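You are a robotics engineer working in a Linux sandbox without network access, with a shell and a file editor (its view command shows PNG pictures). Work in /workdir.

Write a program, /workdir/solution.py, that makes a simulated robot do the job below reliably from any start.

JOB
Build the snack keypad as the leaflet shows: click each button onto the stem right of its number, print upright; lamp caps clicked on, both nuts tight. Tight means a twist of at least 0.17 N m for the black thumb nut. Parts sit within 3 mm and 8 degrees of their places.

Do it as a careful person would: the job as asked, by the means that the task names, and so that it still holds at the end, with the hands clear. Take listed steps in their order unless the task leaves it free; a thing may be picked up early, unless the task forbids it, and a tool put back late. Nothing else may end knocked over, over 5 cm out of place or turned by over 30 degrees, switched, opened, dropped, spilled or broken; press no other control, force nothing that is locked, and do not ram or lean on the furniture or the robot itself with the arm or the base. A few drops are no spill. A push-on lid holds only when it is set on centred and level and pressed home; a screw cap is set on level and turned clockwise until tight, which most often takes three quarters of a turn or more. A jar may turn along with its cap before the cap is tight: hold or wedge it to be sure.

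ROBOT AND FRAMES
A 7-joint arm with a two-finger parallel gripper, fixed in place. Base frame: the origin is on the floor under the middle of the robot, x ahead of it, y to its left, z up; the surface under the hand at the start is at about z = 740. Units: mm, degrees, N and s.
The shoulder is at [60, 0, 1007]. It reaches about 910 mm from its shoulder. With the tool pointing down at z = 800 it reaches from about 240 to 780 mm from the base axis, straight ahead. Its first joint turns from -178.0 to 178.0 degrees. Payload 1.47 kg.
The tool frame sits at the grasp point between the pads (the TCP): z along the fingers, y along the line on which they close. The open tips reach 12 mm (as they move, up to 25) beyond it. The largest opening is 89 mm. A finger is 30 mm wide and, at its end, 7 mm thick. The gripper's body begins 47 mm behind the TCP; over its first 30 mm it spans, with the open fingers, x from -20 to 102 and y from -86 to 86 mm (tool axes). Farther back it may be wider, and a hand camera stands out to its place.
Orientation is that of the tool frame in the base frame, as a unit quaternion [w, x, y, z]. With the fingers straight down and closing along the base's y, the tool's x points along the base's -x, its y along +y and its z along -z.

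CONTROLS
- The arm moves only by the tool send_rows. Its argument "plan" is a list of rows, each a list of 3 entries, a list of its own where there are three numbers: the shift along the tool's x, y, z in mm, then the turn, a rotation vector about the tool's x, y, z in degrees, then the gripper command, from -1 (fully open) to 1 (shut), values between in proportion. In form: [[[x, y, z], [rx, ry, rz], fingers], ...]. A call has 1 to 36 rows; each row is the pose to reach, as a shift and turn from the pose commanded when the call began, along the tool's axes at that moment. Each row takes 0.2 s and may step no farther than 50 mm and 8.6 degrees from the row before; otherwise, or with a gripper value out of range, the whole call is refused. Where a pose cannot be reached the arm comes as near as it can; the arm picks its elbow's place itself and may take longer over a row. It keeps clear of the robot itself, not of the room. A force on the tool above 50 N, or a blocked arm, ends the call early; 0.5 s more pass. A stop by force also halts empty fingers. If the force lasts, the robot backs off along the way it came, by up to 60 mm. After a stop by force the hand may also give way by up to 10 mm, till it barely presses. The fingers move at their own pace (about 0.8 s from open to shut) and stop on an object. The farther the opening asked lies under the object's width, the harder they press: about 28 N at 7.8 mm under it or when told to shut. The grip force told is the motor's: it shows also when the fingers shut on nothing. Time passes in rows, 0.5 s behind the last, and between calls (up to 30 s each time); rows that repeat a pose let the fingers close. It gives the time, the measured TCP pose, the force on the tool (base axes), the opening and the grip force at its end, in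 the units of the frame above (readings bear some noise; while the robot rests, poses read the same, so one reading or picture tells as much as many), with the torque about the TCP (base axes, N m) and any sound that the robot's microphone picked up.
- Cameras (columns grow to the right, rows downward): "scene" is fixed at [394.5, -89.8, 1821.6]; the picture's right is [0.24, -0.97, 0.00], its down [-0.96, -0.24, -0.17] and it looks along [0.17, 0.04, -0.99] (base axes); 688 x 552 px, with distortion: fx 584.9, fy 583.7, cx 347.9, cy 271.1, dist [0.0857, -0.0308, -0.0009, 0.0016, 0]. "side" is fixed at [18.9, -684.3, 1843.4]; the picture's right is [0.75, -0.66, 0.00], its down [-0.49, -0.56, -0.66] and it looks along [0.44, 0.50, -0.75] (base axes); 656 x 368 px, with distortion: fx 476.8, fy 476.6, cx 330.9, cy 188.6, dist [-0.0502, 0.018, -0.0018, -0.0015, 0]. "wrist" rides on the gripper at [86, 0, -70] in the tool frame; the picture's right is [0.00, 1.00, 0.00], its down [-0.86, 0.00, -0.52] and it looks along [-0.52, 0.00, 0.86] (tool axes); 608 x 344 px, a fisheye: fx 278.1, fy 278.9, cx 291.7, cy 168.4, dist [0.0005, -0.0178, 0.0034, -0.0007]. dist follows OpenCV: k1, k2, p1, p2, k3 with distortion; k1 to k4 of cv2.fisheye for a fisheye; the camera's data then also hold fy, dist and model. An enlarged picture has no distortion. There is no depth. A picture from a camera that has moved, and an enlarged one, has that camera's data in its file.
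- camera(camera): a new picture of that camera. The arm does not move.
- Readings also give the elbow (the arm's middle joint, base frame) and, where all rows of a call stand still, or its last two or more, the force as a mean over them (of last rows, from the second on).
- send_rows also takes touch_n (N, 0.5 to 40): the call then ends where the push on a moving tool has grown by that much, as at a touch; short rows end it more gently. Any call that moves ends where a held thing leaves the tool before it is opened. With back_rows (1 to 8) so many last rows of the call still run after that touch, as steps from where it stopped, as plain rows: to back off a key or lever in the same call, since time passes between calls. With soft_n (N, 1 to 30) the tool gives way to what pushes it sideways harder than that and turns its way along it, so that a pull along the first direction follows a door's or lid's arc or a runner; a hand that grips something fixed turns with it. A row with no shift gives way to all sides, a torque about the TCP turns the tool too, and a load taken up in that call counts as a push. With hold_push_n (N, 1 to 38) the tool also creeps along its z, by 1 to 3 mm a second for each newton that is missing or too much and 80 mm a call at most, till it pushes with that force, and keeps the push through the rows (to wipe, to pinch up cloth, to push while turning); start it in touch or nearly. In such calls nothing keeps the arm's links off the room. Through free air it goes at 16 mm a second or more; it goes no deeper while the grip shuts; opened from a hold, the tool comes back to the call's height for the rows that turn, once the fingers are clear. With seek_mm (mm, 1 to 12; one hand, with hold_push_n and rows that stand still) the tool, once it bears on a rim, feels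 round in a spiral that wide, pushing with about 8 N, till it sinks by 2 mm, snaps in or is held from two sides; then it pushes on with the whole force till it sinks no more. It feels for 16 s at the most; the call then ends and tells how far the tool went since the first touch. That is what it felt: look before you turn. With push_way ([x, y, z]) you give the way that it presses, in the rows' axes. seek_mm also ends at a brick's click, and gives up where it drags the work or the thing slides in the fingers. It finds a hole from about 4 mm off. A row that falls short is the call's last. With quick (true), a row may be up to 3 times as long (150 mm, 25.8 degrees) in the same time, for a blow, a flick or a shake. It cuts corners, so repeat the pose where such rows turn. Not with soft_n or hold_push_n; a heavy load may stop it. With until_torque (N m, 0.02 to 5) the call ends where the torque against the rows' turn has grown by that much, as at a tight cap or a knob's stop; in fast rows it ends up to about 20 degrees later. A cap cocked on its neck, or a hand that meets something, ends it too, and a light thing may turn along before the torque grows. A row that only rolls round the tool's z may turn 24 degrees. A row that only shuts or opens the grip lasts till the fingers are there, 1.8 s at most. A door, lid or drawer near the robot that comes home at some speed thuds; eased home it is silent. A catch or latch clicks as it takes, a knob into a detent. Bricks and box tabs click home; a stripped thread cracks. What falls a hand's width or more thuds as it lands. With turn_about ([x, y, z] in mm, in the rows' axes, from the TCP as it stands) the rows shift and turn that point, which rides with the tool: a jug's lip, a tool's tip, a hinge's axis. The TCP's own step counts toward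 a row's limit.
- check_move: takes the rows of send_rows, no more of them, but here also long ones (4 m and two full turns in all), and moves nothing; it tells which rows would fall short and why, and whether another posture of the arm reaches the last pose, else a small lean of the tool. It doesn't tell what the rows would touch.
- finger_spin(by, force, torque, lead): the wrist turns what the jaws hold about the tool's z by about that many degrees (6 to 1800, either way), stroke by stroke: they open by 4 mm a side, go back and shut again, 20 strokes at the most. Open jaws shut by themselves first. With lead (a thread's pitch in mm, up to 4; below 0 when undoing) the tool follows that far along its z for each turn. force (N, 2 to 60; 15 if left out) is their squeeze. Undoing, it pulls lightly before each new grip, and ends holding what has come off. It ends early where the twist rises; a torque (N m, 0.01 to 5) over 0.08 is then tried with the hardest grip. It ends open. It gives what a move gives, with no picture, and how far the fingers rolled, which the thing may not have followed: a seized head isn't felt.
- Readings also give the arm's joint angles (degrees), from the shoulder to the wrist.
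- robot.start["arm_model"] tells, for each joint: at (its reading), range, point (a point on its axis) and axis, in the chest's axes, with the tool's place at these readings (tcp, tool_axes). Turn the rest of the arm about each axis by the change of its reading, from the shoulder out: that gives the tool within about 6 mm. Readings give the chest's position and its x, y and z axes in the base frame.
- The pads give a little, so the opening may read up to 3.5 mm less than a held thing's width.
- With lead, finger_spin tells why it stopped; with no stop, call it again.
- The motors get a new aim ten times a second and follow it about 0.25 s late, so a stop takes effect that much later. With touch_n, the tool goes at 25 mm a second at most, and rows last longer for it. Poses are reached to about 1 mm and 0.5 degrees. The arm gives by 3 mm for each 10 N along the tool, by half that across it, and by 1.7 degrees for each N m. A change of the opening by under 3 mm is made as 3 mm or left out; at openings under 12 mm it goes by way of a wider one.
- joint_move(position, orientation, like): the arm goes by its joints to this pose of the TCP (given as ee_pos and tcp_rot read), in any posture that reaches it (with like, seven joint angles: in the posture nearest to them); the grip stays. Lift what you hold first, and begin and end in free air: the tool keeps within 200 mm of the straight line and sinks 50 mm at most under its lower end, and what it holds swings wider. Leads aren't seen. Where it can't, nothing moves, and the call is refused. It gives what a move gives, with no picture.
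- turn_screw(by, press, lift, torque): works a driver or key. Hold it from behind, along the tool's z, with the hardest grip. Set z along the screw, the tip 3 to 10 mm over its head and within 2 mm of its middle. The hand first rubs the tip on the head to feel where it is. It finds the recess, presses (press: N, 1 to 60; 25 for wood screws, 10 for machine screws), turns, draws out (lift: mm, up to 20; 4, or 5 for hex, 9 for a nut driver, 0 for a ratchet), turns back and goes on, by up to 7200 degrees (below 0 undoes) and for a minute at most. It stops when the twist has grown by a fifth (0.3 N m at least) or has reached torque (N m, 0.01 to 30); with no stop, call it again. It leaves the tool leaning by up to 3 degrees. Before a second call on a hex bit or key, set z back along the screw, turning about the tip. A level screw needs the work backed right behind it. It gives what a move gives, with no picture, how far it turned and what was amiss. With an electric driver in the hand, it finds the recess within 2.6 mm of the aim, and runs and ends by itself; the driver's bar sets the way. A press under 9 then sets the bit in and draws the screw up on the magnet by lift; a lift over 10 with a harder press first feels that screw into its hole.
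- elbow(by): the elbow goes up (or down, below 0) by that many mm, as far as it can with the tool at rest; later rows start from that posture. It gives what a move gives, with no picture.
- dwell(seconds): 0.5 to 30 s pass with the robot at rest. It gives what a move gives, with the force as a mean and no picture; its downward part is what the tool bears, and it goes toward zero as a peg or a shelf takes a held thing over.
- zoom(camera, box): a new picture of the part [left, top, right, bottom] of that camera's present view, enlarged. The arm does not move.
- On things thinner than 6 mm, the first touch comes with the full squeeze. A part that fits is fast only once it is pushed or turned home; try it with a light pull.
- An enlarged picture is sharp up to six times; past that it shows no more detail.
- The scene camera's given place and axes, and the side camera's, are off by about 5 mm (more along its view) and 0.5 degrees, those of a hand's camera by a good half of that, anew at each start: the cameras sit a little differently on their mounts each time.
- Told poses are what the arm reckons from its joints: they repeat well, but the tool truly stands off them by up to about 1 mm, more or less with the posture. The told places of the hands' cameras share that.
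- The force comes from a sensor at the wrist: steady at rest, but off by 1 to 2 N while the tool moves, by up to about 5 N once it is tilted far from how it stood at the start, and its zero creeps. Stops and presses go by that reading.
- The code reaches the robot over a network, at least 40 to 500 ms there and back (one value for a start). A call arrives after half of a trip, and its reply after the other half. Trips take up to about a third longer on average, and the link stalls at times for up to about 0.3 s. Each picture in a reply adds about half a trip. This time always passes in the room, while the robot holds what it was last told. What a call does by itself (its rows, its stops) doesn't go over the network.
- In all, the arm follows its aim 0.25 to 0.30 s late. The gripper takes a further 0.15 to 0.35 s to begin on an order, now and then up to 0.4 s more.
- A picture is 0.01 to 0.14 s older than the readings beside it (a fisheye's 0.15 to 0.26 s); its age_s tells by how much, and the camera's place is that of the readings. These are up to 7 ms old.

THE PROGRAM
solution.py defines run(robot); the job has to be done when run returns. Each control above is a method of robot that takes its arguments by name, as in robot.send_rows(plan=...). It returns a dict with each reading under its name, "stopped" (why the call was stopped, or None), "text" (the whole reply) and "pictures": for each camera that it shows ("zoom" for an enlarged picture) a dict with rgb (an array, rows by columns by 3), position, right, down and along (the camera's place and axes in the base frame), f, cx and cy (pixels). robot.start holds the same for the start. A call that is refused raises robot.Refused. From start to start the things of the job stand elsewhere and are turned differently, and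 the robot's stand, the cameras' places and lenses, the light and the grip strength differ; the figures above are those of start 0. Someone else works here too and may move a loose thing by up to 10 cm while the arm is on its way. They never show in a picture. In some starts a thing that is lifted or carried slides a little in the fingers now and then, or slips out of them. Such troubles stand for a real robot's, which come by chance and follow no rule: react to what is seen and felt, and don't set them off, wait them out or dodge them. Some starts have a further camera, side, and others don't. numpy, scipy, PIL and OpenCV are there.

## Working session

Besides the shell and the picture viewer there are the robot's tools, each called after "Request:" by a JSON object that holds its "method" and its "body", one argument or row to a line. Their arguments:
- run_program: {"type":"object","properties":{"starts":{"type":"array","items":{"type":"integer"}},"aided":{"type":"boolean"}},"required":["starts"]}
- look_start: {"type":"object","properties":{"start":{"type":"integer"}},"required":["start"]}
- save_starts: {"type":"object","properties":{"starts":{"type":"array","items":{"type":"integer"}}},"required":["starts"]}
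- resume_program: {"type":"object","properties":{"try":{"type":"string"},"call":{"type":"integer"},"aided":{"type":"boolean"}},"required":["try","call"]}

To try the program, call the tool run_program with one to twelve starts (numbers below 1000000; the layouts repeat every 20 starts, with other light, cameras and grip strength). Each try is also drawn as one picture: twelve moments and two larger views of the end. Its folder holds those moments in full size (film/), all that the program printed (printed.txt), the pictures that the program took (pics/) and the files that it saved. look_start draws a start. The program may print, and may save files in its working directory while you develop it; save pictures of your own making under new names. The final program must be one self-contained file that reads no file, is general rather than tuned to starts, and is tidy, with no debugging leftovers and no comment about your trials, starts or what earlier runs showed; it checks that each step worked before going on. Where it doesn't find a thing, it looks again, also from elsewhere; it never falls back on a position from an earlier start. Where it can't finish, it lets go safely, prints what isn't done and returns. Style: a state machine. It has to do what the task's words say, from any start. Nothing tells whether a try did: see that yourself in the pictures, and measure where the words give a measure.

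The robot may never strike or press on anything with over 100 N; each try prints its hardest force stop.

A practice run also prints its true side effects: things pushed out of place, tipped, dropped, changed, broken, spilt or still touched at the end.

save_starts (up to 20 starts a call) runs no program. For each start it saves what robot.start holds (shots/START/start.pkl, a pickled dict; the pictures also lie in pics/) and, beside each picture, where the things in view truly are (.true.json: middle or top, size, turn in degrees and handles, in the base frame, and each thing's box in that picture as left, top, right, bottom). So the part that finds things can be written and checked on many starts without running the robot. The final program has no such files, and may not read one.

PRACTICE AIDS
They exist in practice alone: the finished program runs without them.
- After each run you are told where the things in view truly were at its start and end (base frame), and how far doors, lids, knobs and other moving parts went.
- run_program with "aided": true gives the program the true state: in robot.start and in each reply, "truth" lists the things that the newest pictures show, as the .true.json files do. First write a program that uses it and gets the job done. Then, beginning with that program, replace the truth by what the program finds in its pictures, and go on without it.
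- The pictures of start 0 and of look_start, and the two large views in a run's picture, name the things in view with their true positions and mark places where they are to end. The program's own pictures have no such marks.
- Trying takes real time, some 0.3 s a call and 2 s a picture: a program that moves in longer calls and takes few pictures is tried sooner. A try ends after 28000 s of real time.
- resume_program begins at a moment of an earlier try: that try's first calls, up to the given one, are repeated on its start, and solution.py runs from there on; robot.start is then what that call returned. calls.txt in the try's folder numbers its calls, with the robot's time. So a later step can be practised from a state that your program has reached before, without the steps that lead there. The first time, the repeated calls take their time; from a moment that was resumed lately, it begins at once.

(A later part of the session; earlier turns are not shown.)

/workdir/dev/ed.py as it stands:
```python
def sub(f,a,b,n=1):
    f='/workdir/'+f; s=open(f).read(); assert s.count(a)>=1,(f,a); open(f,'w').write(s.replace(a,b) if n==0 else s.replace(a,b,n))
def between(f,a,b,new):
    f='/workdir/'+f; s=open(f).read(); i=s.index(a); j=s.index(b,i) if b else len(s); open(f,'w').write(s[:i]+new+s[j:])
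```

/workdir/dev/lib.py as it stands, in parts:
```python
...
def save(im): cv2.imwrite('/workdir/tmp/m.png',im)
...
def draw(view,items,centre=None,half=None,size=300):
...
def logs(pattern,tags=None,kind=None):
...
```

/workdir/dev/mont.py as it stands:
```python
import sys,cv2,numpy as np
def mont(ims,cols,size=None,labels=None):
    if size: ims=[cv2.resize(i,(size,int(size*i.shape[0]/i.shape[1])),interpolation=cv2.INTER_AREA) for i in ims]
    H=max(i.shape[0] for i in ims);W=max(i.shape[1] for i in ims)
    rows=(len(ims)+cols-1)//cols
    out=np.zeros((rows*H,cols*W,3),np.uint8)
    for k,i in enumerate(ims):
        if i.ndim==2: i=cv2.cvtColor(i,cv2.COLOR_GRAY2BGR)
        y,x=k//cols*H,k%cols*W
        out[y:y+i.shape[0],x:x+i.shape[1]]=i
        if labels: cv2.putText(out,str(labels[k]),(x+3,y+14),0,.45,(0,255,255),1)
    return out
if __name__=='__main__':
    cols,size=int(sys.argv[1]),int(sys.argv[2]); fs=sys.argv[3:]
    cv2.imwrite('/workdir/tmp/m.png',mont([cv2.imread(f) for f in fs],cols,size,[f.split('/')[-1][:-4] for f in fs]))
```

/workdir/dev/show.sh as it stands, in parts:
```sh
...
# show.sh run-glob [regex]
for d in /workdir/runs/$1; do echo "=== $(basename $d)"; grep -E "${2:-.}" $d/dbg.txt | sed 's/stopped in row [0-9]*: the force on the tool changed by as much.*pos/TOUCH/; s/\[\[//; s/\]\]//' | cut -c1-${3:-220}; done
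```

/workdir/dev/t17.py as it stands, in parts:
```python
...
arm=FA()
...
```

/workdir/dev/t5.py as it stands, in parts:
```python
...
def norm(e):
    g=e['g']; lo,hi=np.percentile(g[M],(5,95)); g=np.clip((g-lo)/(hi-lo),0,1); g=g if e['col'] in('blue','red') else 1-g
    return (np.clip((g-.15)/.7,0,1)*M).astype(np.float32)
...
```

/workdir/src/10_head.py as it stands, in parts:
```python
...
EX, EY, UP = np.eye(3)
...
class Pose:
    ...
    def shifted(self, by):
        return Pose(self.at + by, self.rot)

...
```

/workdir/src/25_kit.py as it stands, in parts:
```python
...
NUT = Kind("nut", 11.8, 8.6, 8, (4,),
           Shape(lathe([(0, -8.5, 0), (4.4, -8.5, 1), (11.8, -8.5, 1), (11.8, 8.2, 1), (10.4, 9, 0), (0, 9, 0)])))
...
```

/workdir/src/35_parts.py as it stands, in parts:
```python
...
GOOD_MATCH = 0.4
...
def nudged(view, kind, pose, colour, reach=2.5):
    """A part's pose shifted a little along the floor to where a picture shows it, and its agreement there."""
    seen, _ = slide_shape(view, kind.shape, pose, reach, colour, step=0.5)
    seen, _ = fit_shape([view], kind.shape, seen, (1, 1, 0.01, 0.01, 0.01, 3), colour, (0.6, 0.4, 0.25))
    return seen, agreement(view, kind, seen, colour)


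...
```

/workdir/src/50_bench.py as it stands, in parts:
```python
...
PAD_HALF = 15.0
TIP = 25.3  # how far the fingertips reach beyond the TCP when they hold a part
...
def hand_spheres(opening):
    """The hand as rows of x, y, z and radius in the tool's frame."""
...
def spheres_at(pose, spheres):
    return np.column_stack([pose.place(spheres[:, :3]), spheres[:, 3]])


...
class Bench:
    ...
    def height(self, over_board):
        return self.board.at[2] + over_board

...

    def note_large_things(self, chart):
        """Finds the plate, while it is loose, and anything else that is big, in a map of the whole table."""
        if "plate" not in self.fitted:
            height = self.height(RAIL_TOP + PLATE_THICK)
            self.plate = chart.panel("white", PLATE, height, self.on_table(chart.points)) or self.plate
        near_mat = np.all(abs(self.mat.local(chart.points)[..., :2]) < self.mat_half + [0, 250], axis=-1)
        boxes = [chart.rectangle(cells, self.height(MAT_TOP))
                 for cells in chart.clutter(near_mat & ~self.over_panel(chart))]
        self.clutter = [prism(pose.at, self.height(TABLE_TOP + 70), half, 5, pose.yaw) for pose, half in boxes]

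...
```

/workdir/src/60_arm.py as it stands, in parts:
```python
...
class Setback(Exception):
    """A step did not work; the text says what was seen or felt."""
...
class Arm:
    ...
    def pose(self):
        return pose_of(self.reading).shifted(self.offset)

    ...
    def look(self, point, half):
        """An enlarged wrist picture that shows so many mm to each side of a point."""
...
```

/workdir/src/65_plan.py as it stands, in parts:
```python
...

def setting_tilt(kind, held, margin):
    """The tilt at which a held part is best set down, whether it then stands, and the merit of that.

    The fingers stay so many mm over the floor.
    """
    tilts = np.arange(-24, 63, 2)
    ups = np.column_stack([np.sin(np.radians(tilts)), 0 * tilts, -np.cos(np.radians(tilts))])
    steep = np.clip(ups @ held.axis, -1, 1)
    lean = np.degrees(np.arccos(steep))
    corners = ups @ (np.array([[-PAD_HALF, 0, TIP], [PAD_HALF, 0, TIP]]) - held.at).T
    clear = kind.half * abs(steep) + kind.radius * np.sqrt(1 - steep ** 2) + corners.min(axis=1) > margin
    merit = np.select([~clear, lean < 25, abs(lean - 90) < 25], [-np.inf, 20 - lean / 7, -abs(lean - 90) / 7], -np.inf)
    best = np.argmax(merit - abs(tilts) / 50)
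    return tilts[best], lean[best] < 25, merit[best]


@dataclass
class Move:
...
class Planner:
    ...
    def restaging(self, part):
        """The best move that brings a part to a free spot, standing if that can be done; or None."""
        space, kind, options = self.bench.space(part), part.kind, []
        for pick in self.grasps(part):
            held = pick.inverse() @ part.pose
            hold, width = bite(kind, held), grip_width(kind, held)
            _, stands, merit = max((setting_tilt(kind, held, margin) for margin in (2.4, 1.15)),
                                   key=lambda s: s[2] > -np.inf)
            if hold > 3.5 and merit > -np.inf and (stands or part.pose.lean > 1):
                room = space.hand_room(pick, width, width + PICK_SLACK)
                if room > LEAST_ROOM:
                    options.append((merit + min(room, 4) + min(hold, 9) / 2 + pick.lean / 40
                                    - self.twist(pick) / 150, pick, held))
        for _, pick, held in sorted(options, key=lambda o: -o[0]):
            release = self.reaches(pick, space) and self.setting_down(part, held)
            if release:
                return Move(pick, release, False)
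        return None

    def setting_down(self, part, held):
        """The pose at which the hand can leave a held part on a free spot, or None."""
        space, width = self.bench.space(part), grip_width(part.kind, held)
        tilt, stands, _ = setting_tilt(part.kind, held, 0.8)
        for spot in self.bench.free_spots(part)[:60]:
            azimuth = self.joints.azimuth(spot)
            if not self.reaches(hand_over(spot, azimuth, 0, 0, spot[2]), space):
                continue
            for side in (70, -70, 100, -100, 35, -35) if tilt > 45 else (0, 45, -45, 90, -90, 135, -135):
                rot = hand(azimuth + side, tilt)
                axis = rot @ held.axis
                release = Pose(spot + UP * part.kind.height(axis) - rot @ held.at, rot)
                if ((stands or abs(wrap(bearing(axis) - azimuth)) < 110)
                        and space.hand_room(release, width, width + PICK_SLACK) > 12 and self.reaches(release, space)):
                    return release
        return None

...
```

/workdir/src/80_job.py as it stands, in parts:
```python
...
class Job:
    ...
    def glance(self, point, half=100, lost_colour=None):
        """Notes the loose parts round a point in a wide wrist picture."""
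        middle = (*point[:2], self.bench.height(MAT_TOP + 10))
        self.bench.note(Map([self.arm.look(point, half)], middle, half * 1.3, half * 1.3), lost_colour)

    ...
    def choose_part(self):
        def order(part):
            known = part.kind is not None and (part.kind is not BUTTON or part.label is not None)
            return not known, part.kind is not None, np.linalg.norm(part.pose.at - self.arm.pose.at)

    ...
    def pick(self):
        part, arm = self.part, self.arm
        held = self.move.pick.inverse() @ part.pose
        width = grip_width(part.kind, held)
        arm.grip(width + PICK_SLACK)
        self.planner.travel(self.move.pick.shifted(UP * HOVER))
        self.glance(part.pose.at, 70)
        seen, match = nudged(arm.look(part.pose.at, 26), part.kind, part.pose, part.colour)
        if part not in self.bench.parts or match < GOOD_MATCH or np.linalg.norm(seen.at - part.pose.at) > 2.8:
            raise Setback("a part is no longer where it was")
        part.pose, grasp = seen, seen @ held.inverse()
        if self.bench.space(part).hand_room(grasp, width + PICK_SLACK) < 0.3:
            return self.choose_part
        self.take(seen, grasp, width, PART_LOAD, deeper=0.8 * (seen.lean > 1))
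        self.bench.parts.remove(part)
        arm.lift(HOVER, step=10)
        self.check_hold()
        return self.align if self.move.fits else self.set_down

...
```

```bash
cd /workdir; python3 - <<'EOF'
import sys; sys.path.insert(0,'dev')
from ed import *
between('src/65_plan.py','def setting_tilt(','@dataclass','''def setting_tilt(kind, held, least):
    """The tilt at which a held part is best set down, whether it then stands, and the merit of that.

    least is how far the fingers must then be over the floor.
    """
    tilts = np.arange(-24, 63, 2)
    ups = np.column_stack([np.sin(np.radians(tilts)), 0 * tilts, -np.cos(np.radians(tilts))])
    steep = np.clip(ups @ held.axis, -1, 1)
    lean = np.degrees(np.arccos(steep))
    corners = ups @ (np.array([[-PAD_HALF, 0, TIP], [PAD_HALF, 0, TIP]]) - held.at).T
    clear = kind.half * abs(steep) + kind.radius * np.sqrt(1 - steep ** 2) + corners.min(axis=1)
    merit = np.select([clear < least, lean < 25, abs(lean - 90) < 25], [-np.inf, 20 - lean / 7, -abs(lean - 90) / 7],
                      -np.inf) - 2 * np.maximum(2.4 - clear, 0)
    best = np.argmax(merit - abs(tilts) / 50)
    return tilts[best], lean[best] < 25, merit[best]


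''')
sub('src/65_plan.py','''max((setting_tilt(kind, held, margin) for margin in (2.4, 1.15)),
                                   key=lambda s: s[2] > -np.inf)''','setting_tilt(kind, held, 1.15)')
sub('src/65_plan.py','setting_tilt(part.kind, held, 0.8)','setting_tilt(part.kind, held, -4)')
sub('src/65_plan.py','''                release = Pose(spot + UP * part.kind.height(axis) - rot @ held.at, rot)
''','''                release = Pose(spot + UP * part.kind.height(axis) - rot @ held.at, rot)
                lowest = spheres_at(release, hand_spheres(round(width)))[:, 2].min()
                release = release.shifted(UP * max(spot[2] + 1.1 - lowest, 0))
''')
sub('src/80_job.py','''        self.glance(part.pose.at, 70)
        seen, match = nudged(arm.look(part.pose.at, 26), part.kind, part.pose, part.colour)
        if part not in self.bench.parts or match < GOOD_MATCH or np.linalg.norm(seen.at - part.pose.at) > 2.8:
            raise Setback("a part is no longer where it was")
''','''        self.glance(part.pose.at, 70)
        seen, match = nudged(arm.look(part.pose.at, 26), part.kind, part.pose, part.colour)
        if match < GOOD_MATCH or np.linalg.norm(seen.at - part.pose.at) > 2.8:
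            raise Setback("a part is no longer where it was")
        self.bench.confirm(part)
''')
sub('src/50_bench.py','''    def note_large_things(''','''    def confirm(self, part):
        """Keeps a part that was seen from close by, in place of whatever a map made of it."""
        self.parts = [other for other in self.parts if np.linalg.norm(other.pose.at - part.pose.at) > 15] + [part]

    def note_large_things(''')
sub('src/80_job.py','''            return not known, part.kind is not None, np.linalg.norm(part.pose.at - self.arm.pose.at)''',
'''            on_panel = part.pose.at[2] > self.bench.height(0)
            return not known, part.kind is not None, on_panel, np.linalg.norm(part.pose.at - self.arm.pose.at)''')
EOF
python3 dev/t17.py; bash dev/build.sh dev/debug.py; grep -n -A9 "5: a part is no" runs/019_start121/dbg.txt | cut -c1-200;  grep -n -B4 "5: a part is no" runs/019_start121/dbg.txt | cut -c1-200
```

```text
runs/018_start103
    red cap:lean90 t8>62 held[-8. 22.] ->20 | green cap:lean90 t8>62 held[-8. 22.] ->20 | 2:lean0 t24>24 held[-10.  22.] ->0 | 3:lean90 t14>62 held[-11.  22.] ->14 | 4:lean0 t0>0 held[-5. 20.] ->0 | 8:lean0 t14>14 held[-10.  21.] ->0 | 10:lean0 t14>14 held[-10.  21.] ->0
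runs/018_start104
    red cap:lean90 t0>0 held[10. 21.] ->90 | green cap:lean90 t0>0 held[-5. 21.] ->90 | C:lean90 t14>62 held[-11.  22.] ->14 | 2:lean0 t14>14 held[-10.  21.] ->0
runs/018_start105
    red cap:lean90 t8>62 held[-8. 22.] ->20 | green cap:lean90 t8>62 held[-8. 22.] ->20 | 2:lean0 t14>14 held[-10.  21.] ->0 | 3:lean26 t0>24 held[10. 21.] ->2 | 5:lean90 t14>62 held[-11.  22.] ->14 | right nut:lean0 t14>14 held[-10.  22.] ->0
runs/018_start108
    red cap:lean90 t0>0 held[ 5. 21.] ->90 | green cap:lean90 t0>0 held[ 0. 21.] ->90 | right nut:lean28 t14>14 held[10. 21.] ->0
runs/018_start112
    red cap:lean90 t8>62 held[-8. 22.] ->20 | green cap:lean90 t8>62 held[-8. 22.] ->20 | left nut:lean90 t14>62 held[-11.  21.] ->14
runs/018_start117
    red cap:lean90 t8>62 held[-8. 22.] ->20 | green cap:lean90 t8>62 held[-8. 22.] ->20 | 2:lean0 t24>24 held[-10.  22.] ->0 | 8:lean0 t14>14 held[-10.  21.] ->0 | 10:lean0 t14>14 held[-10.  21.] ->0 | left nut:lean0 t24>24 held[-10.  22.] ->0
red cap (170, 6, 4.622168250974386)
green cap (170, -54, 4.622168250974386)
C (170, -6, 5.0455625125661)
1 (180, 0, 7.000000000000046)
4 (180, -30, 7.000000000000046)
1736 solution.py
225:!! 5: a part is no longer where it was
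226-recover [['5']] call 295 t=473
227-examine [['5']] call 297 t=477
228-   locate white button 5 [ 550.4 -241.7  751.1] lean90.0 yaw84 ax174 [0.94 0.85 0.91]
229-   fit note_mat_edge mat [ 0.25 -0.    0.  ] [-0.  0.  0.] score 0.60 None
230-plan [['5']] call 304 t=488
231-   move white restage [ 534.5 -240.1  769.6] lean166.0 yaw174 ax-6 -> [ 514.7 -220.   771.9] lean118.0 yaw46 ax46 cpu 0.8
232-pick [['5']] call 304 t=488
233-   seen [ 0.12  0.88 -0.  ] m 0.85
234-   held [-11.6  -0.   20.3] lean103.8 yaw87 ax0 w 21.7 q [-29.  18.   2. 126.  12.  24. 148.]
221-plan [['5']] call 291 t=465
222-   move white restage [ 534.6 -239.8  769.6] lean166.0 yaw175 ax-5 -> [ 514.4 -220.   771.9] lean118.0 yaw46 ax46 cpu 0.8
223-pick [['5']] call 291 t=465
224-   seen [-0.1   0.52 -0.  ] m 0.86
225:!! 5: a part is no longer where it was
```

Request:
{"method": "run_program", "body": {
  "starts": [141,145,148,152]
}}

```text
start 141: the program ran to its end; ended at 1153 s after 731 calls; force stops 0; side effects: none; picture: runs/020_start141/film.png
truly, at the start (base frame, mm): face plate middle [755.0, 315.0, 772.0], turned -90.0 degrees; number button middle [729.0, -194.0, 757.0], turned -115.0 degrees; number button middle [763.0, -294.0, 757.0], turned 83.0 degrees; number button middle [620.0, -195.0, 757.0], turned -93.0 degrees; number button middle [622.0, -304.0, 757.0], turned -105.0 degrees; number button middle [551.0, -241.0, 751.0], turned 85.0 degrees; number button middle [681.0, -113.0, 757.0], turned 156.0 degrees; number button middle [676.0, -246.0, 757.0], turned -99.0 degrees; number button middle [678.0, -300.0, 757.0], turned -108.0 degrees; number button middle [593.0, -71.0, 757.0], turned 69.0 degrees; number button middle [730.0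, -251.0, 757.0], turned -93.0 degrees; number button middle [678.0, -199.0, 757.0], turned -75.0 degrees; number button middle [761.0, -113.0, 757.0], turned 175.0 degrees; cancel button middle [587.0, 293.0, 757.0], turned -125.0 degrees; red lamp cap middle [587.0, 205.0, 755.0], turned 32.0 degrees; green lamp cap middle [611.0, 105.0, 755.0], turned -145.0 degrees
truly, at the end (base frame, mm): face plate middle [755.0, 315.0, 772.0], turned -90.0 degrees; number button middle [730.0, 87.0, 784.0], turned -90.0 degrees; number button middle [730.0, 49.0, 784.0], turned -90.0 degrees; number button middle [730.0, 11.0, 784.0], turned -89.0 degrees; number button middle [730.0, -27.0, 784.0], turned -91.0 degrees; number button middle [694.0, 87.0, 784.0], turned -91.0 degrees; number button middle [694.0, 49.0, 784.0], turned -91.0 degrees; number button middle [694.0, 11.0, 784.0], turned -90.0 degrees; number button middle [694.0, -27.0, 784.0], turned -89.0 degrees; number button middle [658.0, 87.0, 784.0], turned -92.0 degrees; number button middle [658.0, 49.0, 784.0], turned -90.0 degrees; number button middle [658.0, 11.0, 784.0], turned -90.0 degrees; number button middle [658.0, -27.0, 784.0], turned -89.0 degrees; cancel button middle [765.0, -27.0, 784.0], turned -90.0 degrees; red lamp cap middle [765.0, 96.0, 784.0], turned 116.0 degrees; green lamp cap middle [765.0, 66.0, 784.0], turned -156.0 degrees
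4: it did not go onto its post
11: it did not go onto its post
11: it did not go onto its post
plate: the fingers met something on the way down
plate: the fingers met something on the way down
plate: the fingers met something on the way down
plate: the fingers met something on the way down
plate: the fingers met something on the way down
plate: the fingers met something on the way down
plate: the fingers met something on the way down
plate: the fingers met something on the way down
plate: the fingers met something on the way down
plate: the fingers met something on the way down
END ['plate'] calls 731 cpu 58 t 1153.2

start 145: the program ran to its end; ended at 1261 s after 626 calls; force stops 0; side effects: none; picture: runs/020_start145/film.png
truly, at the start (base frame, mm): face plate middle [655.0, 215.0, 772.0], turned -90.0 degrees; number button middle [629.0, -294.0, 757.0], turned -115.0 degrees; number button middle [628.0, -445.0, 757.0], turned -84.0 degrees; number button middle [464.0, -286.0, 753.0], turned 23.0 degrees; number button middle [359.0, -392.0, 749.0], turned 43.0 degrees; number button middle [452.0, -363.0, 751.0], turned -86.0 degrees; number button middle [577.0, -245.0, 757.0], turned -75.0 degrees; number button middle [576.0, -346.0, 757.0], turned -99.0 degrees; number button middle [578.0, -400.0, 757.0], turned -108.0 degrees; number button middle [377.0, -144.0, 749.0], turned 23.0 degrees; number button middle [625.0, -362.0, 757.0], turned 138.0 degrees; number button middle [578.0, -299.0, 757.0], turned -75.0 degrees; number button middle [660.0, -249.0, 757.0], turned 14.0 degrees; cancel button middle [528.0, 82.0, 757.0], turned 28.0 degrees; red lamp cap middle [412.0, 44.0, 747.0], turned 178.0 degrees; green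 lamp cap middle [404.0, 119.0, 747.0], turned -136.0 degrees
truly, at the end (base frame, mm): face plate middle [610.0, -69.0, 789.0], turned -90.0 degrees; number button middle [630.0, -13.0, 784.0], turned -90.0 degrees; number button middle [630.0, -51.0, 784.0], turned -90.0 degrees; number button middle [630.0, -89.0, 784.0], turned -87.0 degrees; number button middle [630.0, -127.0, 784.0], turned -91.0 degrees; number button middle [594.0, -13.0, 784.0], turned -89.0 degrees; number button middle [594.0, -51.0, 784.0], turned -91.0 degrees; number button middle [594.0, -89.0, 784.0], turned -91.0 degrees; number button middle [594.0, -127.0, 784.0], turned -89.0 degrees; number button middle [558.0, -13.0, 784.0], turned -90.0 degrees; number button middle [558.0, -51.0, 784.0], turned -90.0 degrees; number button middle [558.0, -89.0, 784.0], turned -89.0 degrees; number button middle [558.0, -127.0, 784.0], turned -90.0 degrees; cancel button middle [665.0, -127.0, 784.0], turned -91.0 degrees; red lamp cap middle [665.0, -4.0, 784.0], turned 111.0 degrees; green lamp cap middle [665.0, -34.0, 784.0], turned 15.0 degrees
6: it did not go onto its post
The keypad is built.
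END [] calls 626 cpu 56 t 1260.8

start 148: the program ran to its end; ended at 1458 s after 613 calls; force stops 0; side effects: none; picture: runs/020_start148/film.png
truly, at the start (base frame, mm): face plate middle [655.0, 365.0, 772.0], turned -90.0 degrees; number button middle [631.0, -153.0, 757.0], turned 58.0 degrees; number button middle [651.0, -288.0, 757.0], turned -115.0 degrees; number button middle [520.0, -145.0, 757.0], turned -93.0 degrees; number button middle [430.0, -262.0, 749.0], turned -87.0 degrees; number button middle [488.0, -195.0, 757.0], turned 159.0 degrees; number button middle [577.0, -95.0, 757.0], turned -75.0 degrees; number button middle [576.0, -196.0, 757.0], turned -99.0 degrees; number button middle [580.0, -272.0, 757.0], turned -162.0 degrees; number button middle [511.0, -68.0, 757.0], turned 77.0 degrees; number button middle [657.0, -208.0, 757.0], turned 39.0 degrees; number button middle [578.0, -149.0, 757.0], turned -75.0 degrees; number button middle [706.0, -79.0, 757.0], turned 62.0 degrees; cancel button middle [544.0, 235.0, 757.0], turned 157.0 degrees; red lamp cap middle [458.0, 165.0, 747.0], turned -169.0 degrees; green lamp cap middle [555.0, 364.0, 755.0], turned 32.0 degrees
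truly, at the end (base frame, mm): face plate middle [610.0, 80.0, 789.0], turned -90.0 degrees; number button middle [630.0, 137.0, 784.0], turned -90.0 degrees; number button middle [630.0, 99.0, 784.0], turned -89.0 degrees; number button middle [630.0, 61.0, 784.0], turned -89.0 degrees; number button middle [630.0, 23.0, 784.0], turned -90.0 degrees; number button middle [594.0, 137.0, 784.0], turned -91.0 degrees; number button middle [594.0, 99.0, 784.0], turned -90.0 degrees; number button middle [594.0, 61.0, 784.0], turned -90.0 degrees; number button middle [594.0, 23.0, 784.0], turned -90.0 degrees; number button middle [558.0, 137.0, 784.0], turned -90.0 degrees; number button middle [558.0, 99.0, 784.0], turned -90.0 degrees; number button middle [558.0, 61.0, 784.0], turned -90.0 degrees; number button middle [558.0, 23.0, 784.0], turned -90.0 degrees; cancel button middle [665.0, 23.0, 784.0], turned -90.0 degrees; red lamp cap middle [665.0, 146.0, 784.0], turned 10.0 degrees; green lamp cap middle [665.0, 116.0, 784.0], turned -170.0 degrees
green cap: the fingers met something on the way down
9: the fingers closed to 0.0 mm instead of 22 mm
The keypad is built.
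END [] calls 613 cpu 52 t 1457.8

start 152: the program ran to its end; ended at 1181 s after 555 calls; force stops 0; side effects: none; picture: runs/020_start152/film.png
truly, at the start (base frame, mm): face plate middle [655.0, 215.0, 772.0], turned -90.0 degrees; number button middle [629.0, -294.0, 757.0], turned -115.0 degrees; number button middle [633.0, -404.0, 757.0], turned -90.0 degrees; number button middle [324.0, -241.0, 749.0], turned -148.0 degrees; number button middle [522.0, -388.0, 757.0], turned -163.0 degrees; number button middle [410.0, -251.0, 749.0], turned -33.0 degrees; number button middle [577.0, -245.0, 757.0], turned -75.0 degrees; number button middle [576.0, -346.0, 757.0], turned -99.0 degrees; number button middle [586.0, -389.0, 757.0], turned 37.0 degrees; number button middle [420.0, -179.0, 749.0], turned -125.0 degrees; number button middle [630.0, -351.0, 757.0], turned -93.0 degrees; number button middle [578.0, -299.0, 757.0], turned -75.0 degrees; number button middle [653.0, -218.0, 757.0], turned -166.0 degrees; cancel button middle [510.0, 76.0, 757.0], turned 58.0 degrees; red lamp cap middle [403.0, -22.0, 747.0], turned -39.0 degrees; green lamp cap middle [434.0, 154.0, 747.0], turned 23.0 degrees
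truly, at the end (base frame, mm): face plate middle [609.0, -70.0, 789.0], turned -90.0 degrees; number button middle [630.0, -13.0, 784.0], turned -91.0 degrees; number button middle [630.0, -51.0, 784.0], turned -89.0 degrees; number button middle [630.0, -89.0, 784.0], turned -90.0 degrees; number button middle [630.0, -127.0, 784.0], turned -91.0 degrees; number button middle [594.0, -13.0, 784.0], turned -88.0 degrees; number button middle [594.0, -51.0, 784.0], turned -92.0 degrees; number button middle [594.0, -89.0, 784.0], turned -90.0 degrees; number button middle [594.0, -127.0, 784.0], turned -91.0 degrees; number button middle [558.0, -13.0, 784.0], turned -89.0 degrees; number button middle [558.0, -51.0, 784.0], turned -89.0 degrees; number button middle [558.0, -89.0, 784.0], turned -90.0 degrees; number button middle [558.0, -127.0, 784.0], turned -90.0 degrees; cancel button middle [665.0, -127.0, 784.0], turned -90.0 degrees; red lamp cap middle [665.0, -4.0, 784.0], turned 80.0 degrees; green lamp cap middle [665.0, -34.0, 784.0], turned 18.0 degrees
6: it did not go onto its post
The keypad is built.
END [] calls 555 cpu 44 t 1180.6
```

```bash
cd /workdir; mkdir -p keep; cp -r src keep/src_020; sed -n '/^find_plate/,$p' runs/020_start152/dbg.txt | sed 's/stopped in row [0-9]*: the force on the tool changed by as much.*pos/TOUCH/' | cut -c1-190; sed -n '/^find_plate/,$p' runs/020_start141/dbg.txt | head -14| cut -c1-190
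```

```text
find_plate [['plate']] call 454 t=726
   fit find_plate PLATE [0.03 0.54 1.75] [ 0.24 -0.16  0.14] score 0.92 None
lift_plate [['plate']] call 458 t=731
   fit lift_plate PLATE [ 0.08 -0.74 -0.  ] [-0.    0.   -0.08] score 0.65 None
lay_plate [['plate']] call 466 t=745
     467 joint_move {} [657.9, -78.4, 873.6] F [-0.2, -0.3, -1.5] T [-0.04, -0.08, -0.02] w 52.2   
     468 send_rows {} [658.5, -77.0, 844.0] F [-0.2, 0.1, -1.2] T [-0.05, -0.08, -0.04] w 52.2   
   fit lay_plate PLATE [ 0.2  -0.15 -0.15] [-0.06 -0.06 -0.22] score 0.41 None
     471 send_rows {'touch_n': 4} [658.9, -77.1, 840.2] F [-0.3, 0.1, -1.2] T [-0.07, -0.08, -0.04] w 52.2   
     472 send_rows {'touch_n': 4} [658.1, -76.9, 835.2] F [-0.3, -0.1, -1.1] T [-0.03, -0.09, -0.03] w 52.2   
     473 send_rows {'touch_n': 4} [658.2, -76.9, 832.7] F [-0.1, 0.1, -1.2] T [-0.05, -0.06, -0.04] w 52.2   
     474 send_rows {'touch_n': 3} [658.7, -77.2, 816.1] F [0.0, 0.1, -0.9] T [-0.02, -0.03, -0.03] w 52.2 stopped in row 11: the force on the tool changed by as much as was asked; the comman
     475 send_rows {} [657.8, -77.8, 816.2] F [-0.2, 0.0, 0.0] T [-0.02, -0.02, -0.03] w 56.2   
     476 send_rows {} [658.0, -77.4, 861.2] F [0.0, 0.0, 0.2] T [-0.03, 0.0, -0.04] w 56.2   
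verify_plate [['plate']] call 476 t=758
   fit verify_plate PLATE [0.2  0.08 1.23] [0.02 0.18 0.08] score 0.56 None
   REPORT (array([0.2 , 0.08, 1.23]), 0.5579760370666319, 0.18511380784646586)
step_done [['plate']] call 478 t=758
examine [['left nut']] call 478 t=758
   locate black nut None [ 724.9 -220.8  757.2] lean0.0 yaw0 ax102 [0.86 0.8 ]
plan [['left nut']] call 485 t=767
   move black fits [ 724.9 -220.8  777.9] lean180.0 yaw-30 ax-78 -> [600.8  31.3 812.4] lean180.0 yaw6 ax136 cpu 0.4
pick [['left nut']] call 485 t=767
   seen [-0.26  0.37 -0.  ] m 0.69
   held [ 0.2  0.  20.8] lean179.9 yaw-30 ax-15 w 23.7 q [-19.  58.   1.  52.  -0.  69.  12.]
align [['left nut']] call 492 t=780
   hold OK [ 0.01 -0.47 -0.  ] tip 0.6 m 0.70 dyaw -0.1
   fit align STUD [-0.01 -0.44  0.  ] [ 0. -0.  0.] score 0.72 None
   release [600.5  31.3 812.5] lean179.9 yaw6 ax21 offset [-0.55 -0.16  0.5 ]
screw [['left nut']] call 495 t=784
     496 send_rows {'touch_n': 4} [601.2, 31.5, 834.4] F [0.0, 0.0, 0.0] T [-0.03, -0.01, -0.03] w 23.7   
     497 send_rows {'touch_n': 4} [601.6, 31.6, 830.5] F [-0.1, -0.2, 0.2] T [0.0, -0.02, -0.03] w 23.7   
     498 send_rows {'touch_n': 4} [600.6, 31.2, 827.5] F [0.1, -0.1, 0.1] T [-0.01, 0.01, -0.03] w 23.7   
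     499 send_rows {'touch_n': 2} [600.7, 31.2, 819.6] F [-0.1, 0.3, -0.2] T [-0.04, -0.02, -0.04] w 23.7 TOUCH  
     500 send_rows {'hold_push_n': 4, 'soft_n': 1.25} [600.6, 31.2, 819.6] F [0.1, 0.6, 3.0] T [0.0, 0.02, -0.05] w 23.7   
     501 finger_spin {'by': 900, 'force': 20, 'torque': 0.25, 'lead': 1.0} [601.3, 31.5, 818.2] F [-0.1, -0.1, 0.1] T [-0.02, -0.02, -0.03] w 35.5   900.0
     502 finger_spin {'by': 900, 'force': 20, 'torque': 0.25, 'lead': 1.0} [600.5, 31.5, 816.4] F [-0.2, -0.1, 0.0] T [-0.01, -0.03, -0.03] w 35.5   900.0
     503 finger_spin {'by': 900, 'force': 20, 'torque': 0.25, 'lead': 1.0} [600.9, 31.7, 816.0] F [-0.1, 0.0, 0.0] T [-0.02, -0.02, -0.04] w 35.5 the twist at the wrist rose to the torque as
     504 send_rows {} [600.9, 32.0, 861.2] F [0.1, -0.1, 0.1] T [0.0, 0.01, -0.04] w 35.5   
verify [['left nut']] call 504 t=952
   fit verify nut [-0.1  -0.11  0.16] [ 0.32 -0.34 -0.  ] score 0.59 agree 0.76
   REPORT (array([-0.21, -0.6 ,  2.17]), 0.7638064144677726, None, -0.0009972034137604169)
step_done [['left nut']] call 505 t=952
examine [['right nut']] call 505 t=952
   locate black nut None [449.9 283.8 752.4] lean90.0 yaw-178 ax-178 [0.89 0.91 0.82]
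   fit note_mat_edge mat [-0.19 -0.    0.  ] [0. 0. 0.] score 0.67 None
plan [['right nut']] call 512 t=961
   move black restage [434.2 283.3 770.1] lean166.0 yaw-178 ax2 -> [426.9 220.2 771.4] lean118.0 yaw103 ax103 cpu 0.7
pick [['right nut']] call 512 t=961
   seen [0.77 0.51 0.  ] m 0.83
   held [-11.2   0.   19.2] lean103.6 yaw0 ax-0 w 23.7 q [  42.   10.   -4.  137.  -19.   23. -126.]
set_down [['right nut']] call 519 t=972
     525 send_rows {'touch_n': 1.5} [427.6, 221.8, 769.6] F [0.5, -0.2, 0.2] T [0.06, -0.03, 0.03] w 23.7 TOUCH  
examine [['right nut']] call 527 t=986
   locate black nut None [424.5 232.7 749.2] lean0.0 yaw0 ax46 [0.89 0.83]
plan [['right nut']] call 534 t=994
   move black fits [424.5 232.7 769.9] lean180.0 yaw30 ax-134 -> [ 600.7 -170.7  812.4] lean180.0 yaw-18 ax136 cpu 0.3
pick [['right nut']] call 534 t=994
   seen [-0.44 -0.23  0.  ] m 0.74
   held [-1.1  0.  21.5] lean179.9 yaw30 ax15 w 24.1 q [ 32.   8.   0. 136.   0.  37.   2.]
align [['right nut']] call 541 t=1004
   hold OK [-0.24 -0.38  0.  ] tip 0.3 m 0.68 dyaw -0.2
   fit align STUD [ 0.17 -0.34 -0.  ] [0. 0. 0.] score 0.74 None
   release [ 602.  -171.   813.2] lean179.9 yaw-18 ax-34 offset [-0.72 -0.5   0.11]
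screw [['right nut']] call 544 t=1008
     545 send_rows {'touch_n': 4} [602.8, -170.4, 834.9] F [0.0, 0.0, 0.1] T [-0.01, -0.02, -0.04] w 24.1   
     546 send_rows {'touch_n': 4} [602.9, -170.6, 832.1] F [0.2, -0.4, -0.1] T [0.04, 0.02, -0.03] w 24.1   
     547 send_rows {'touch_n': 4} [603.0, -170.4, 829.1] F [0.1, -0.2, 0.0] T [0.01, 0.01, -0.03] w 24.1   
     548 send_rows {'touch_n': 2} [603.1, -170.6, 824.1] F [-0.4, -0.2, 0.3] T [0.02, -0.01, -0.03] w 24.1 TOUCH  
     549 send_rows {'hold_push_n': 4, 'soft_n': 1.25} [601.5, -170.6, 819.7] F [-2.9, 0.4, 5.7] T [0.05, 0.06, -0.05] w 24.1   
     550 finger_spin {'by': 900, 'force': 20, 'torque': 0.25, 'lead': 1.0} [601.8, -170.7, 817.4] F [-0.1, -0.3, 0.2] T [0.03, -0.02, -0.03] w 35.9   900.0
     551 finger_spin {'by': 900, 'force': 20, 'torque': 0.25, 'lead': 1.0} [602.0, -170.6, 815.0] F [0.0, -0.2, 0.0] T [0.01, -0.01, -0.04] w 35.9   900.0
     552 finger_spin {'by': 900, 'force': 20, 'torque': 0.25, 'lead': 1.0} [602.2, -171.1, 814.5] F [-0.1, -0.2, -0.1] T [0.01, -0.02, -0.04] w 36.6 the twist at the wrist rose to the torque
     553 send_rows {} [601.9, -170.7, 859.6] F [0.0, -0.2, -0.1] T [0.01, 0.0, -0.05] w 36.6   
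verify [['right nut']] call 553 t=1179
   fit verify nut [ 0.06  0.11 -0.21] [-0.2   0.04 -0.  ] score 0.54 agree 0.78
   REPORT (array([-0.33, -0.21,  1.29]), 0.7835169649692972, None, -0.00015212821239174446)
step_done [['right nut']] call 554 t=1179
finish [[]] call 554 t=1179
!! The keypad is built.
find_plate [['plate']] call 590 t=960
   fit find_plate PLATE [-0.13 -0.15  1.64] [ 0.34 -0.3   0.11] score 0.92 None
lift_plate [['plate']] call 595 t=967
   fit lift_plate PLATE [ 0.52  0.07 -0.  ] [ 0.  -0.  -0.1] score 0.44 None
!! plate: the fingers met something on the way down
recover [['plate']] call 603 t=978
find_plate [['plate']] call 605 t=982
   fit find_plate PLATE [ 0.3  -0.58  1.37] [ 0.29 -0.12  0.07] score 0.92 None
lift_plate [['plate']] call 609 t=986
   fit lift_plate PLATE [ 0.69  0.21 -0.  ] [ 0.   -0.    0.01] score 0.59 None
!! plate: the fingers met something on the way down
recover [['plate']] call 617 t=996
find_plate [['plate']] call 619 t=999
   fit find_plate PLATE [-0.23  0.22  0.04] [ 0.45 -0.72  0.18] score 0.92 None
```

View /workdir/runs/020_start152/film.png

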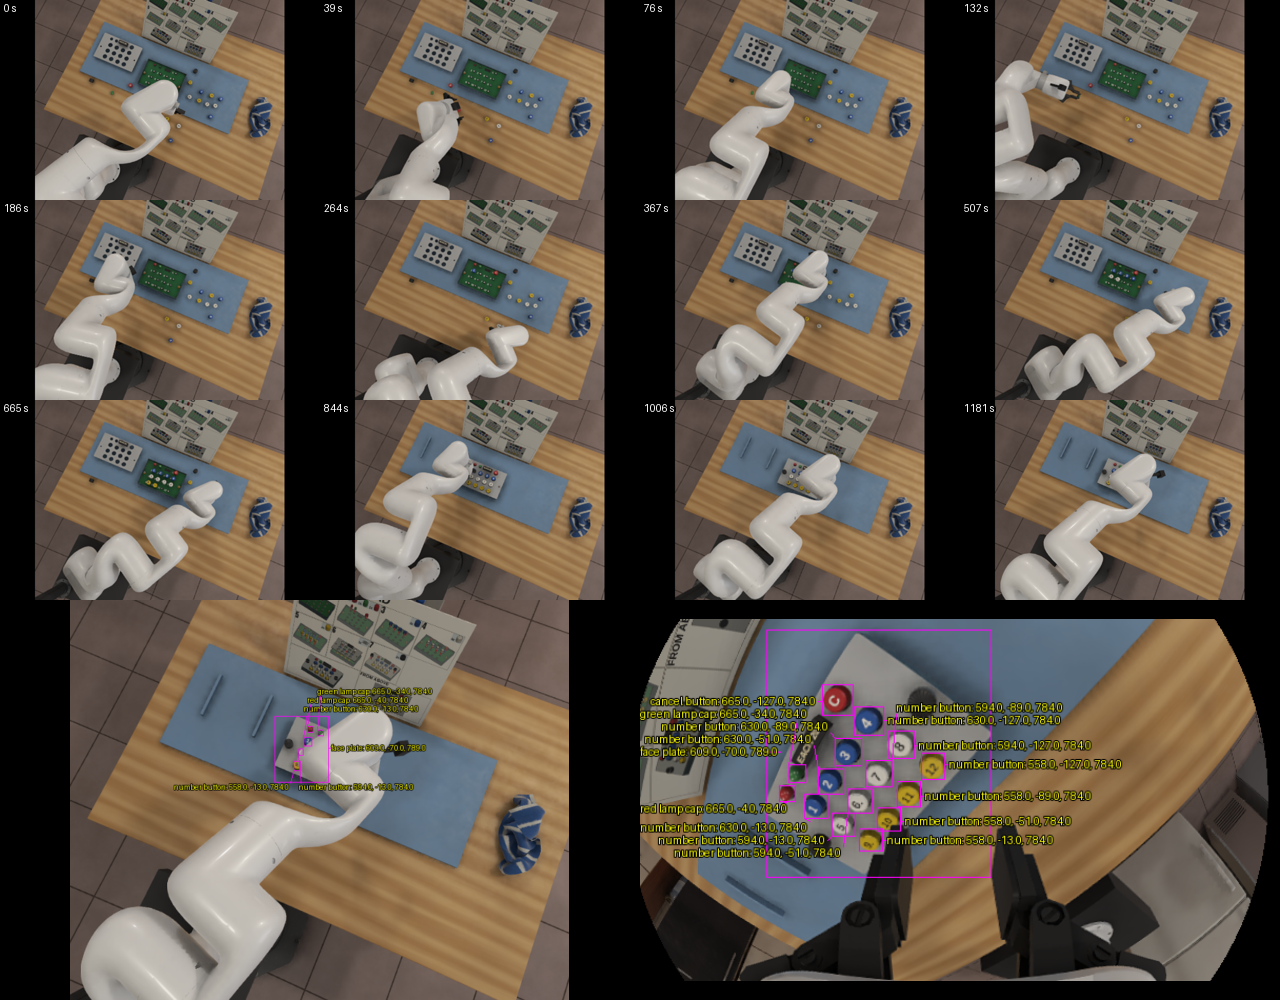

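```bash
cd /workdir; f(){ sed 's/stopped in row [0-9]*: the force on the tool changed by as much.*/TOUCH/; s/send_rows//; s/T \[[^]]*\]//' | cut -c1-150; }; for r in runs/020*; do grep -B12 -A3 "did not go onto" $r/dbg.txt | egrep -v "'touch_n': 4|^click|^recover" | f; echo ==; done | head -90; grep -B6 "green cap: the fingers met" runs/020_start148/dbg.txt | f; grep -A8 "green cap: the fingers met" runs/020_start148/dbg.txt | f; grep -h "REPORT" runs/020*/dbg.txt | tail -0; for r in runs/020_start14[58]; do sed -n '/^verify_plate/,$p' $r/dbg.txt | egrep "REPORT|finger_spin|release" | sed "s/{'by.*1.0}//" | f; done
```

```text
   held [ 0.4 -0.  23.1] lean179.9 yaw-36 ax65 w 21.6 q [-27.  41.  -1.  81.   1.  57.  22.]
align [['4']] call 254 t=413
   hold OK [ 0.11 -0.06 -0.  ] tip 1.0 m 0.79 dyaw 0.1
   fit align STEM [ 0.51  0.31 -0.  ] [-0.  0. -0.] score 0.13 None
   release [730.7 -27.6 808.3] lean179.9 yaw-36 ax-101 offset [0.65 0.42 0.18]
     260  {'touch_n': 2} [730.6, -27.4, 813.0] F [-0.5, 0.4, -0.4]  w 21.6 TOUCH
     261  {'hold_push_n': 4, 'soft_n': 1.25} [730.4, -27.2, 812.9] F [-1.4, 0.6, 4.2]  w 21.6   
     262  {'hold_push_n': 4, 'soft_n': 1.25} [730.3, -27.1, 812.8] F [-1.1, 1.0, 4.2]  w 21.6   
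!! 4: it did not go onto its post
align [['4']] call 263 t=427
   hold OK [-0.28  0.4  -0.  ] tip 1.0 m 0.81 dyaw -0.4
--
   held [ 0.4  0.  23.4] lean179.6 yaw-36 ax-157 w 21.6 q [-17.  44.  -2.  77.   1.  60.   3.]
align [['11']] call 497 t=814
   hold OK [-0.01  0.04 -0.  ] tip 0.2 m 0.86 dyaw -0.4
   fit align STEM [ 0.53 -0.09 -0.  ] [-0. -0.  0.] score 0.69 None
   release [659.2  10.3 808.6] lean179.6 yaw-36 ax121 offset [ 1.03 -0.69  0.19]
     504  {'touch_n': 2} [658.3, 11.3, 812.7] F [0.1, 1.6, -0.6]  w 21.6 TOUCH
     505  {'hold_push_n': 4, 'soft_n': 1.25} [658.3, 11.3, 812.9] F [-0.6, 1.6, 3.6]  w 21.6   
     506  {'hold_push_n': 4, 'soft_n': 1.25} [658.3, 11.3, 812.8] F [-0.6, 1.5, 3.5]  w 21.6   
!! 11: it did not go onto its post
align [['11']] call 507 t=831
   hold OK [-0.25  0.09 -0.  ] tip 0.4 m 0.87 dyaw 0.6
   fit align STEM [ 0.58 -0.23 -0.  ] [-0. -0. -0.] score 0.68 None
   release [659.5  10.  808.6] lean179.6 yaw-37 ax121 offset [ 0.94 -0.56 -0.17]
     514  {'touch_n': 2} [658.6, 10.9, 812.9] F [0.3, 1.5, -0.5]  w 21.6 TOUCH
     515  {'hold_push_n': 4, 'soft_n': 1.25} [658.6, 11.0, 812.9] F [-0.6, 1.6, 3.7]  w 21.6   
     516  {'hold_push_n': 4, 'soft_n': 1.25} [658.6, 11.0, 812.8] F [-0.3, 1.4, 3.6]  w 21.6   
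!! 11: it did not go onto its post
set_down [['11']] call 517 t=846
     523  {'touch_n': 1.5} [686.0, -148.3, 781.7] F [0.1, 1.2, -0.1]  w 21.6 TOUCH
==
   held [-0.4  0.  23.9] lean179.7 yaw-36 ax16 w 21.6 q [-24.  28.  -1. 103.   1.  49.  -5.]
align [['6']] call 366 t=577
   hold OK [-0.33  0.01 -0.  ] tip 0.5 m 0.74 dyaw 0.5
   fit align STEM [-0.03  1.24  0.  ] [-0. -0.  0.] score 0.70 None
   release [594.4 -49.4 808.5] lean179.7 yaw-36 ax-52 offset [0.21 0.7  0.5 ]
     373  {'touch_n': 2} [594.3, -50.1, 812.7] F [0.3, 0.1, 0.0]  w 21.6 TOUCH
     374  {'hold_push_n': 4, 'soft_n': 1.25} [594.6, -50.4, 812.5] F [0.2, -0.2, 3.0]  w 21.6   
     375  {'hold_push_n': 4, 'soft_n': 1.25} [594.6, -50.4, 812.4] F [-0.8, -0.1, 4.8]  w 21.6   
!! 6: it did not go onto its post
align [['6']] call 376 t=592
   hold OK [ 0.18  0.04 -0.  ] tip 0.4 m 0.75 dyaw -0.3
==
==
   held [-0.6  0.  23.5] lean179.6 yaw-36 ax-44 w 21.5 q [-25.  28.  -1. 103.   1.  49.  -6.]
align [['6']] call 290 t=463
   hold OK [-0.29 -0.3  -0.  ] tip 0.5 m 0.76 dyaw 0.3
   fit align STEM [-0.27 -0.49 -0.  ] [-0. -0. -0.] score 0.70 None
   release [593.  -51.3 808.4] lean179.6 yaw-36 ax8 offset [-0.86 -0.42  0.35]
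     297  {'touch_n': 2} [593.7, -50.7, 812.3] F [0.0, -0.1, 0.0]  w 21.5 TOUCH
     298  {'hold_push_n': 4, 'soft_n': 1.25} [593.8, -50.8, 812.5] F [-0.1, 0.6, 3.2]  w 21.5   
     299  {'hold_push_n': 4, 'soft_n': 1.25} [593.5, -50.7, 812.2] F [-0.6, 0.7, 3.7]  w 21.5   
!! 6: it did not go onto its post
align [['6']] call 300 t=480
   hold OK [-0.01 -0.26 -0.  ] tip 0.8 m 0.75 dyaw 0.3
==
   locate green cap None [554.6 364.3 756. ] lean90.0 yaw-65 ax25 [0.81 0.74 0.92]
plan [['green cap']] call 100 t=189
   move green restage [559.2 366.4 776.8] lean180.0 yaw25 ax0 -> [530.5 303.3 776.8] lean180.0 yaw33 ax0 cpu 0.5
pick [['green cap']] call 100 t=189
   seen [ 0.07  0.21 -0.  ] m 0.75
     105  {'touch_n': 4} [558.5, 367.4, 789.7] F [-0.1, 0.0, -0.2]  w 23.6 TOUCH
!! green cap: the fingers met something on the way down
!! green cap: the fingers met something on the way down
recover [['green cap']] call 105 t=202
examine [['green cap']] call 107 t=206
   locate green cap None [554.8 364.6 756. ] lean90.0 yaw-65 ax25 [0.8  0.73 0.93]
plan [['green cap']] call 114 t=217
   move green restage [554.8 364.6 776.8] lean180.0 yaw25 ax0 -> [526.3 300.6 776.8] lean180.0 yaw33 ax0 cpu 0.5
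pick [['green cap']] call 114 t=217
   seen [-0.27  0.13 -0.  ] m 0.75
   held [ 0.3  0.  20.2] lean89.9 yaw90 ax0 w 14.8 q [36. 37.  0. 90. -0. 53. 12.]
   REPORT (array([ 0.73, -0.66,  0.52]), 0.5775598338884111, 0.13195376305310633)
   release [602.4  31.8 811.8] lean179.9 yaw1 ax16 offset [0.7  0.92 0.2 ]
     596 finger_spin  [602.1, 30.5, 816.7] F [1.1, 0.4, -0.1]  w 35.5   900.0
     597 finger_spin  [601.8, 30.6, 814.6] F [0.8, 0.3, 0.4]  w 35.5   900.0
     598 finger_spin  [601.0, 30.8, 813.4] F [1.1, 0.3, 0.2]  w 35.5 the twist at the wrist rose to the torque asked for  373.0
   REPORT (array([ 0.16,  0.03, -0.24]), 0.7830371641182445, None, -0.0002370529256552345)
   release [ 602.7 -170.5  811.3] lean179.6 yaw-17 ax73 offset [0.66 0.81 0.06]
     621 finger_spin  [602.8, -171.5, 816.9] F [1.0, 0.4, -0.1]  w 35.5   900.0
     622 finger_spin  [601.5, -170.9, 815.5] F [1.0, 0.4, -0.2]  w 35.5   900.0
     623 finger_spin  [601.3, -171.1, 814.5] F [0.8, 0.4, 0.1]  w 35.5 the twist at the wrist rose to the torque asked for  320.0
   REPORT (array([-0.43,  0.63, -0.64]), 0.7542031084894032, None, 0.00024710961565688194)
   REPORT (array([0.73, 0.17, 0.96]), 0.530639983050762, 0.21376231799007198)
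   release [602.8 180.4 812.8] lean179.7 yaw18 ax-93 offset [ 0.95 -0.92  0.09]
     563 finger_spin  [602.9, 181.0, 818.0] F [0.0, 0.9, -0.6]  w 35.9   900.0
     564 finger_spin  [602.2, 181.2, 816.2] F [-0.2, 1.1, -0.3]  w 35.5   900.0
     565 finger_spin  [602.7, 180.9, 814.9] F [0.1, 1.1, -0.4]  w 35.5 the twist at the wrist rose to the torque asked for  378.0
   REPORT (array([-0.12,  0.17,  1.66]), 0.8111674531568424, None, -0.00018657343255767955)
   release [603.  -20.9 811.8] lean179.6 yaw-0 ax-177 offset [ 0.4  -0.52  0.1 ]
     608 finger_spin  [601.7, -21.2, 816.5] F [-0.2, 1.2, -0.4]  w 35.9   900.0
     609 finger_spin  [601.8, -20.8, 814.6] F [0.0, 1.3, -0.2]  w 36.9   900.0
     610 finger_spin  [601.9, -20.8, 814.2] F [0.1, 1.2, 0.0]  w 35.5 the twist at the wrist rose to the torque asked for  318.0
   REPORT (array([-0.06,  0.16,  1.73]), 0.7857557718185336, None, -0.0002708191621252354)
```

```bash
cd /workdir; cat > dev/t20.py <<'EOF'
import sys; sys.path.insert(0,'dev')
from lib import *
L=logs('020*',['verify'],'nut')
ims=[draw(e['views'][0],[(NUT.shape,e['pose'])] if i%2 else [],e['pose'].at,22,400) for i,e in enumerate(L)]
save(mont(ims,3))
EOF
python3 dev/t20.py; sed -n 595,604p runs/020_start141/calls.txt | cut -c1-250
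```

```text
595 970.0 s send_rows
596 971.2 s send_rows
597 973.5 s joint_move
598 975.1 s send_rows
599 975.1 s zoom
600 975.3 s zoom
601 977.6 s send_rows
602 979.2 s send_rows
603 981.6 s send_rows
604 983.5 s joint_move
```

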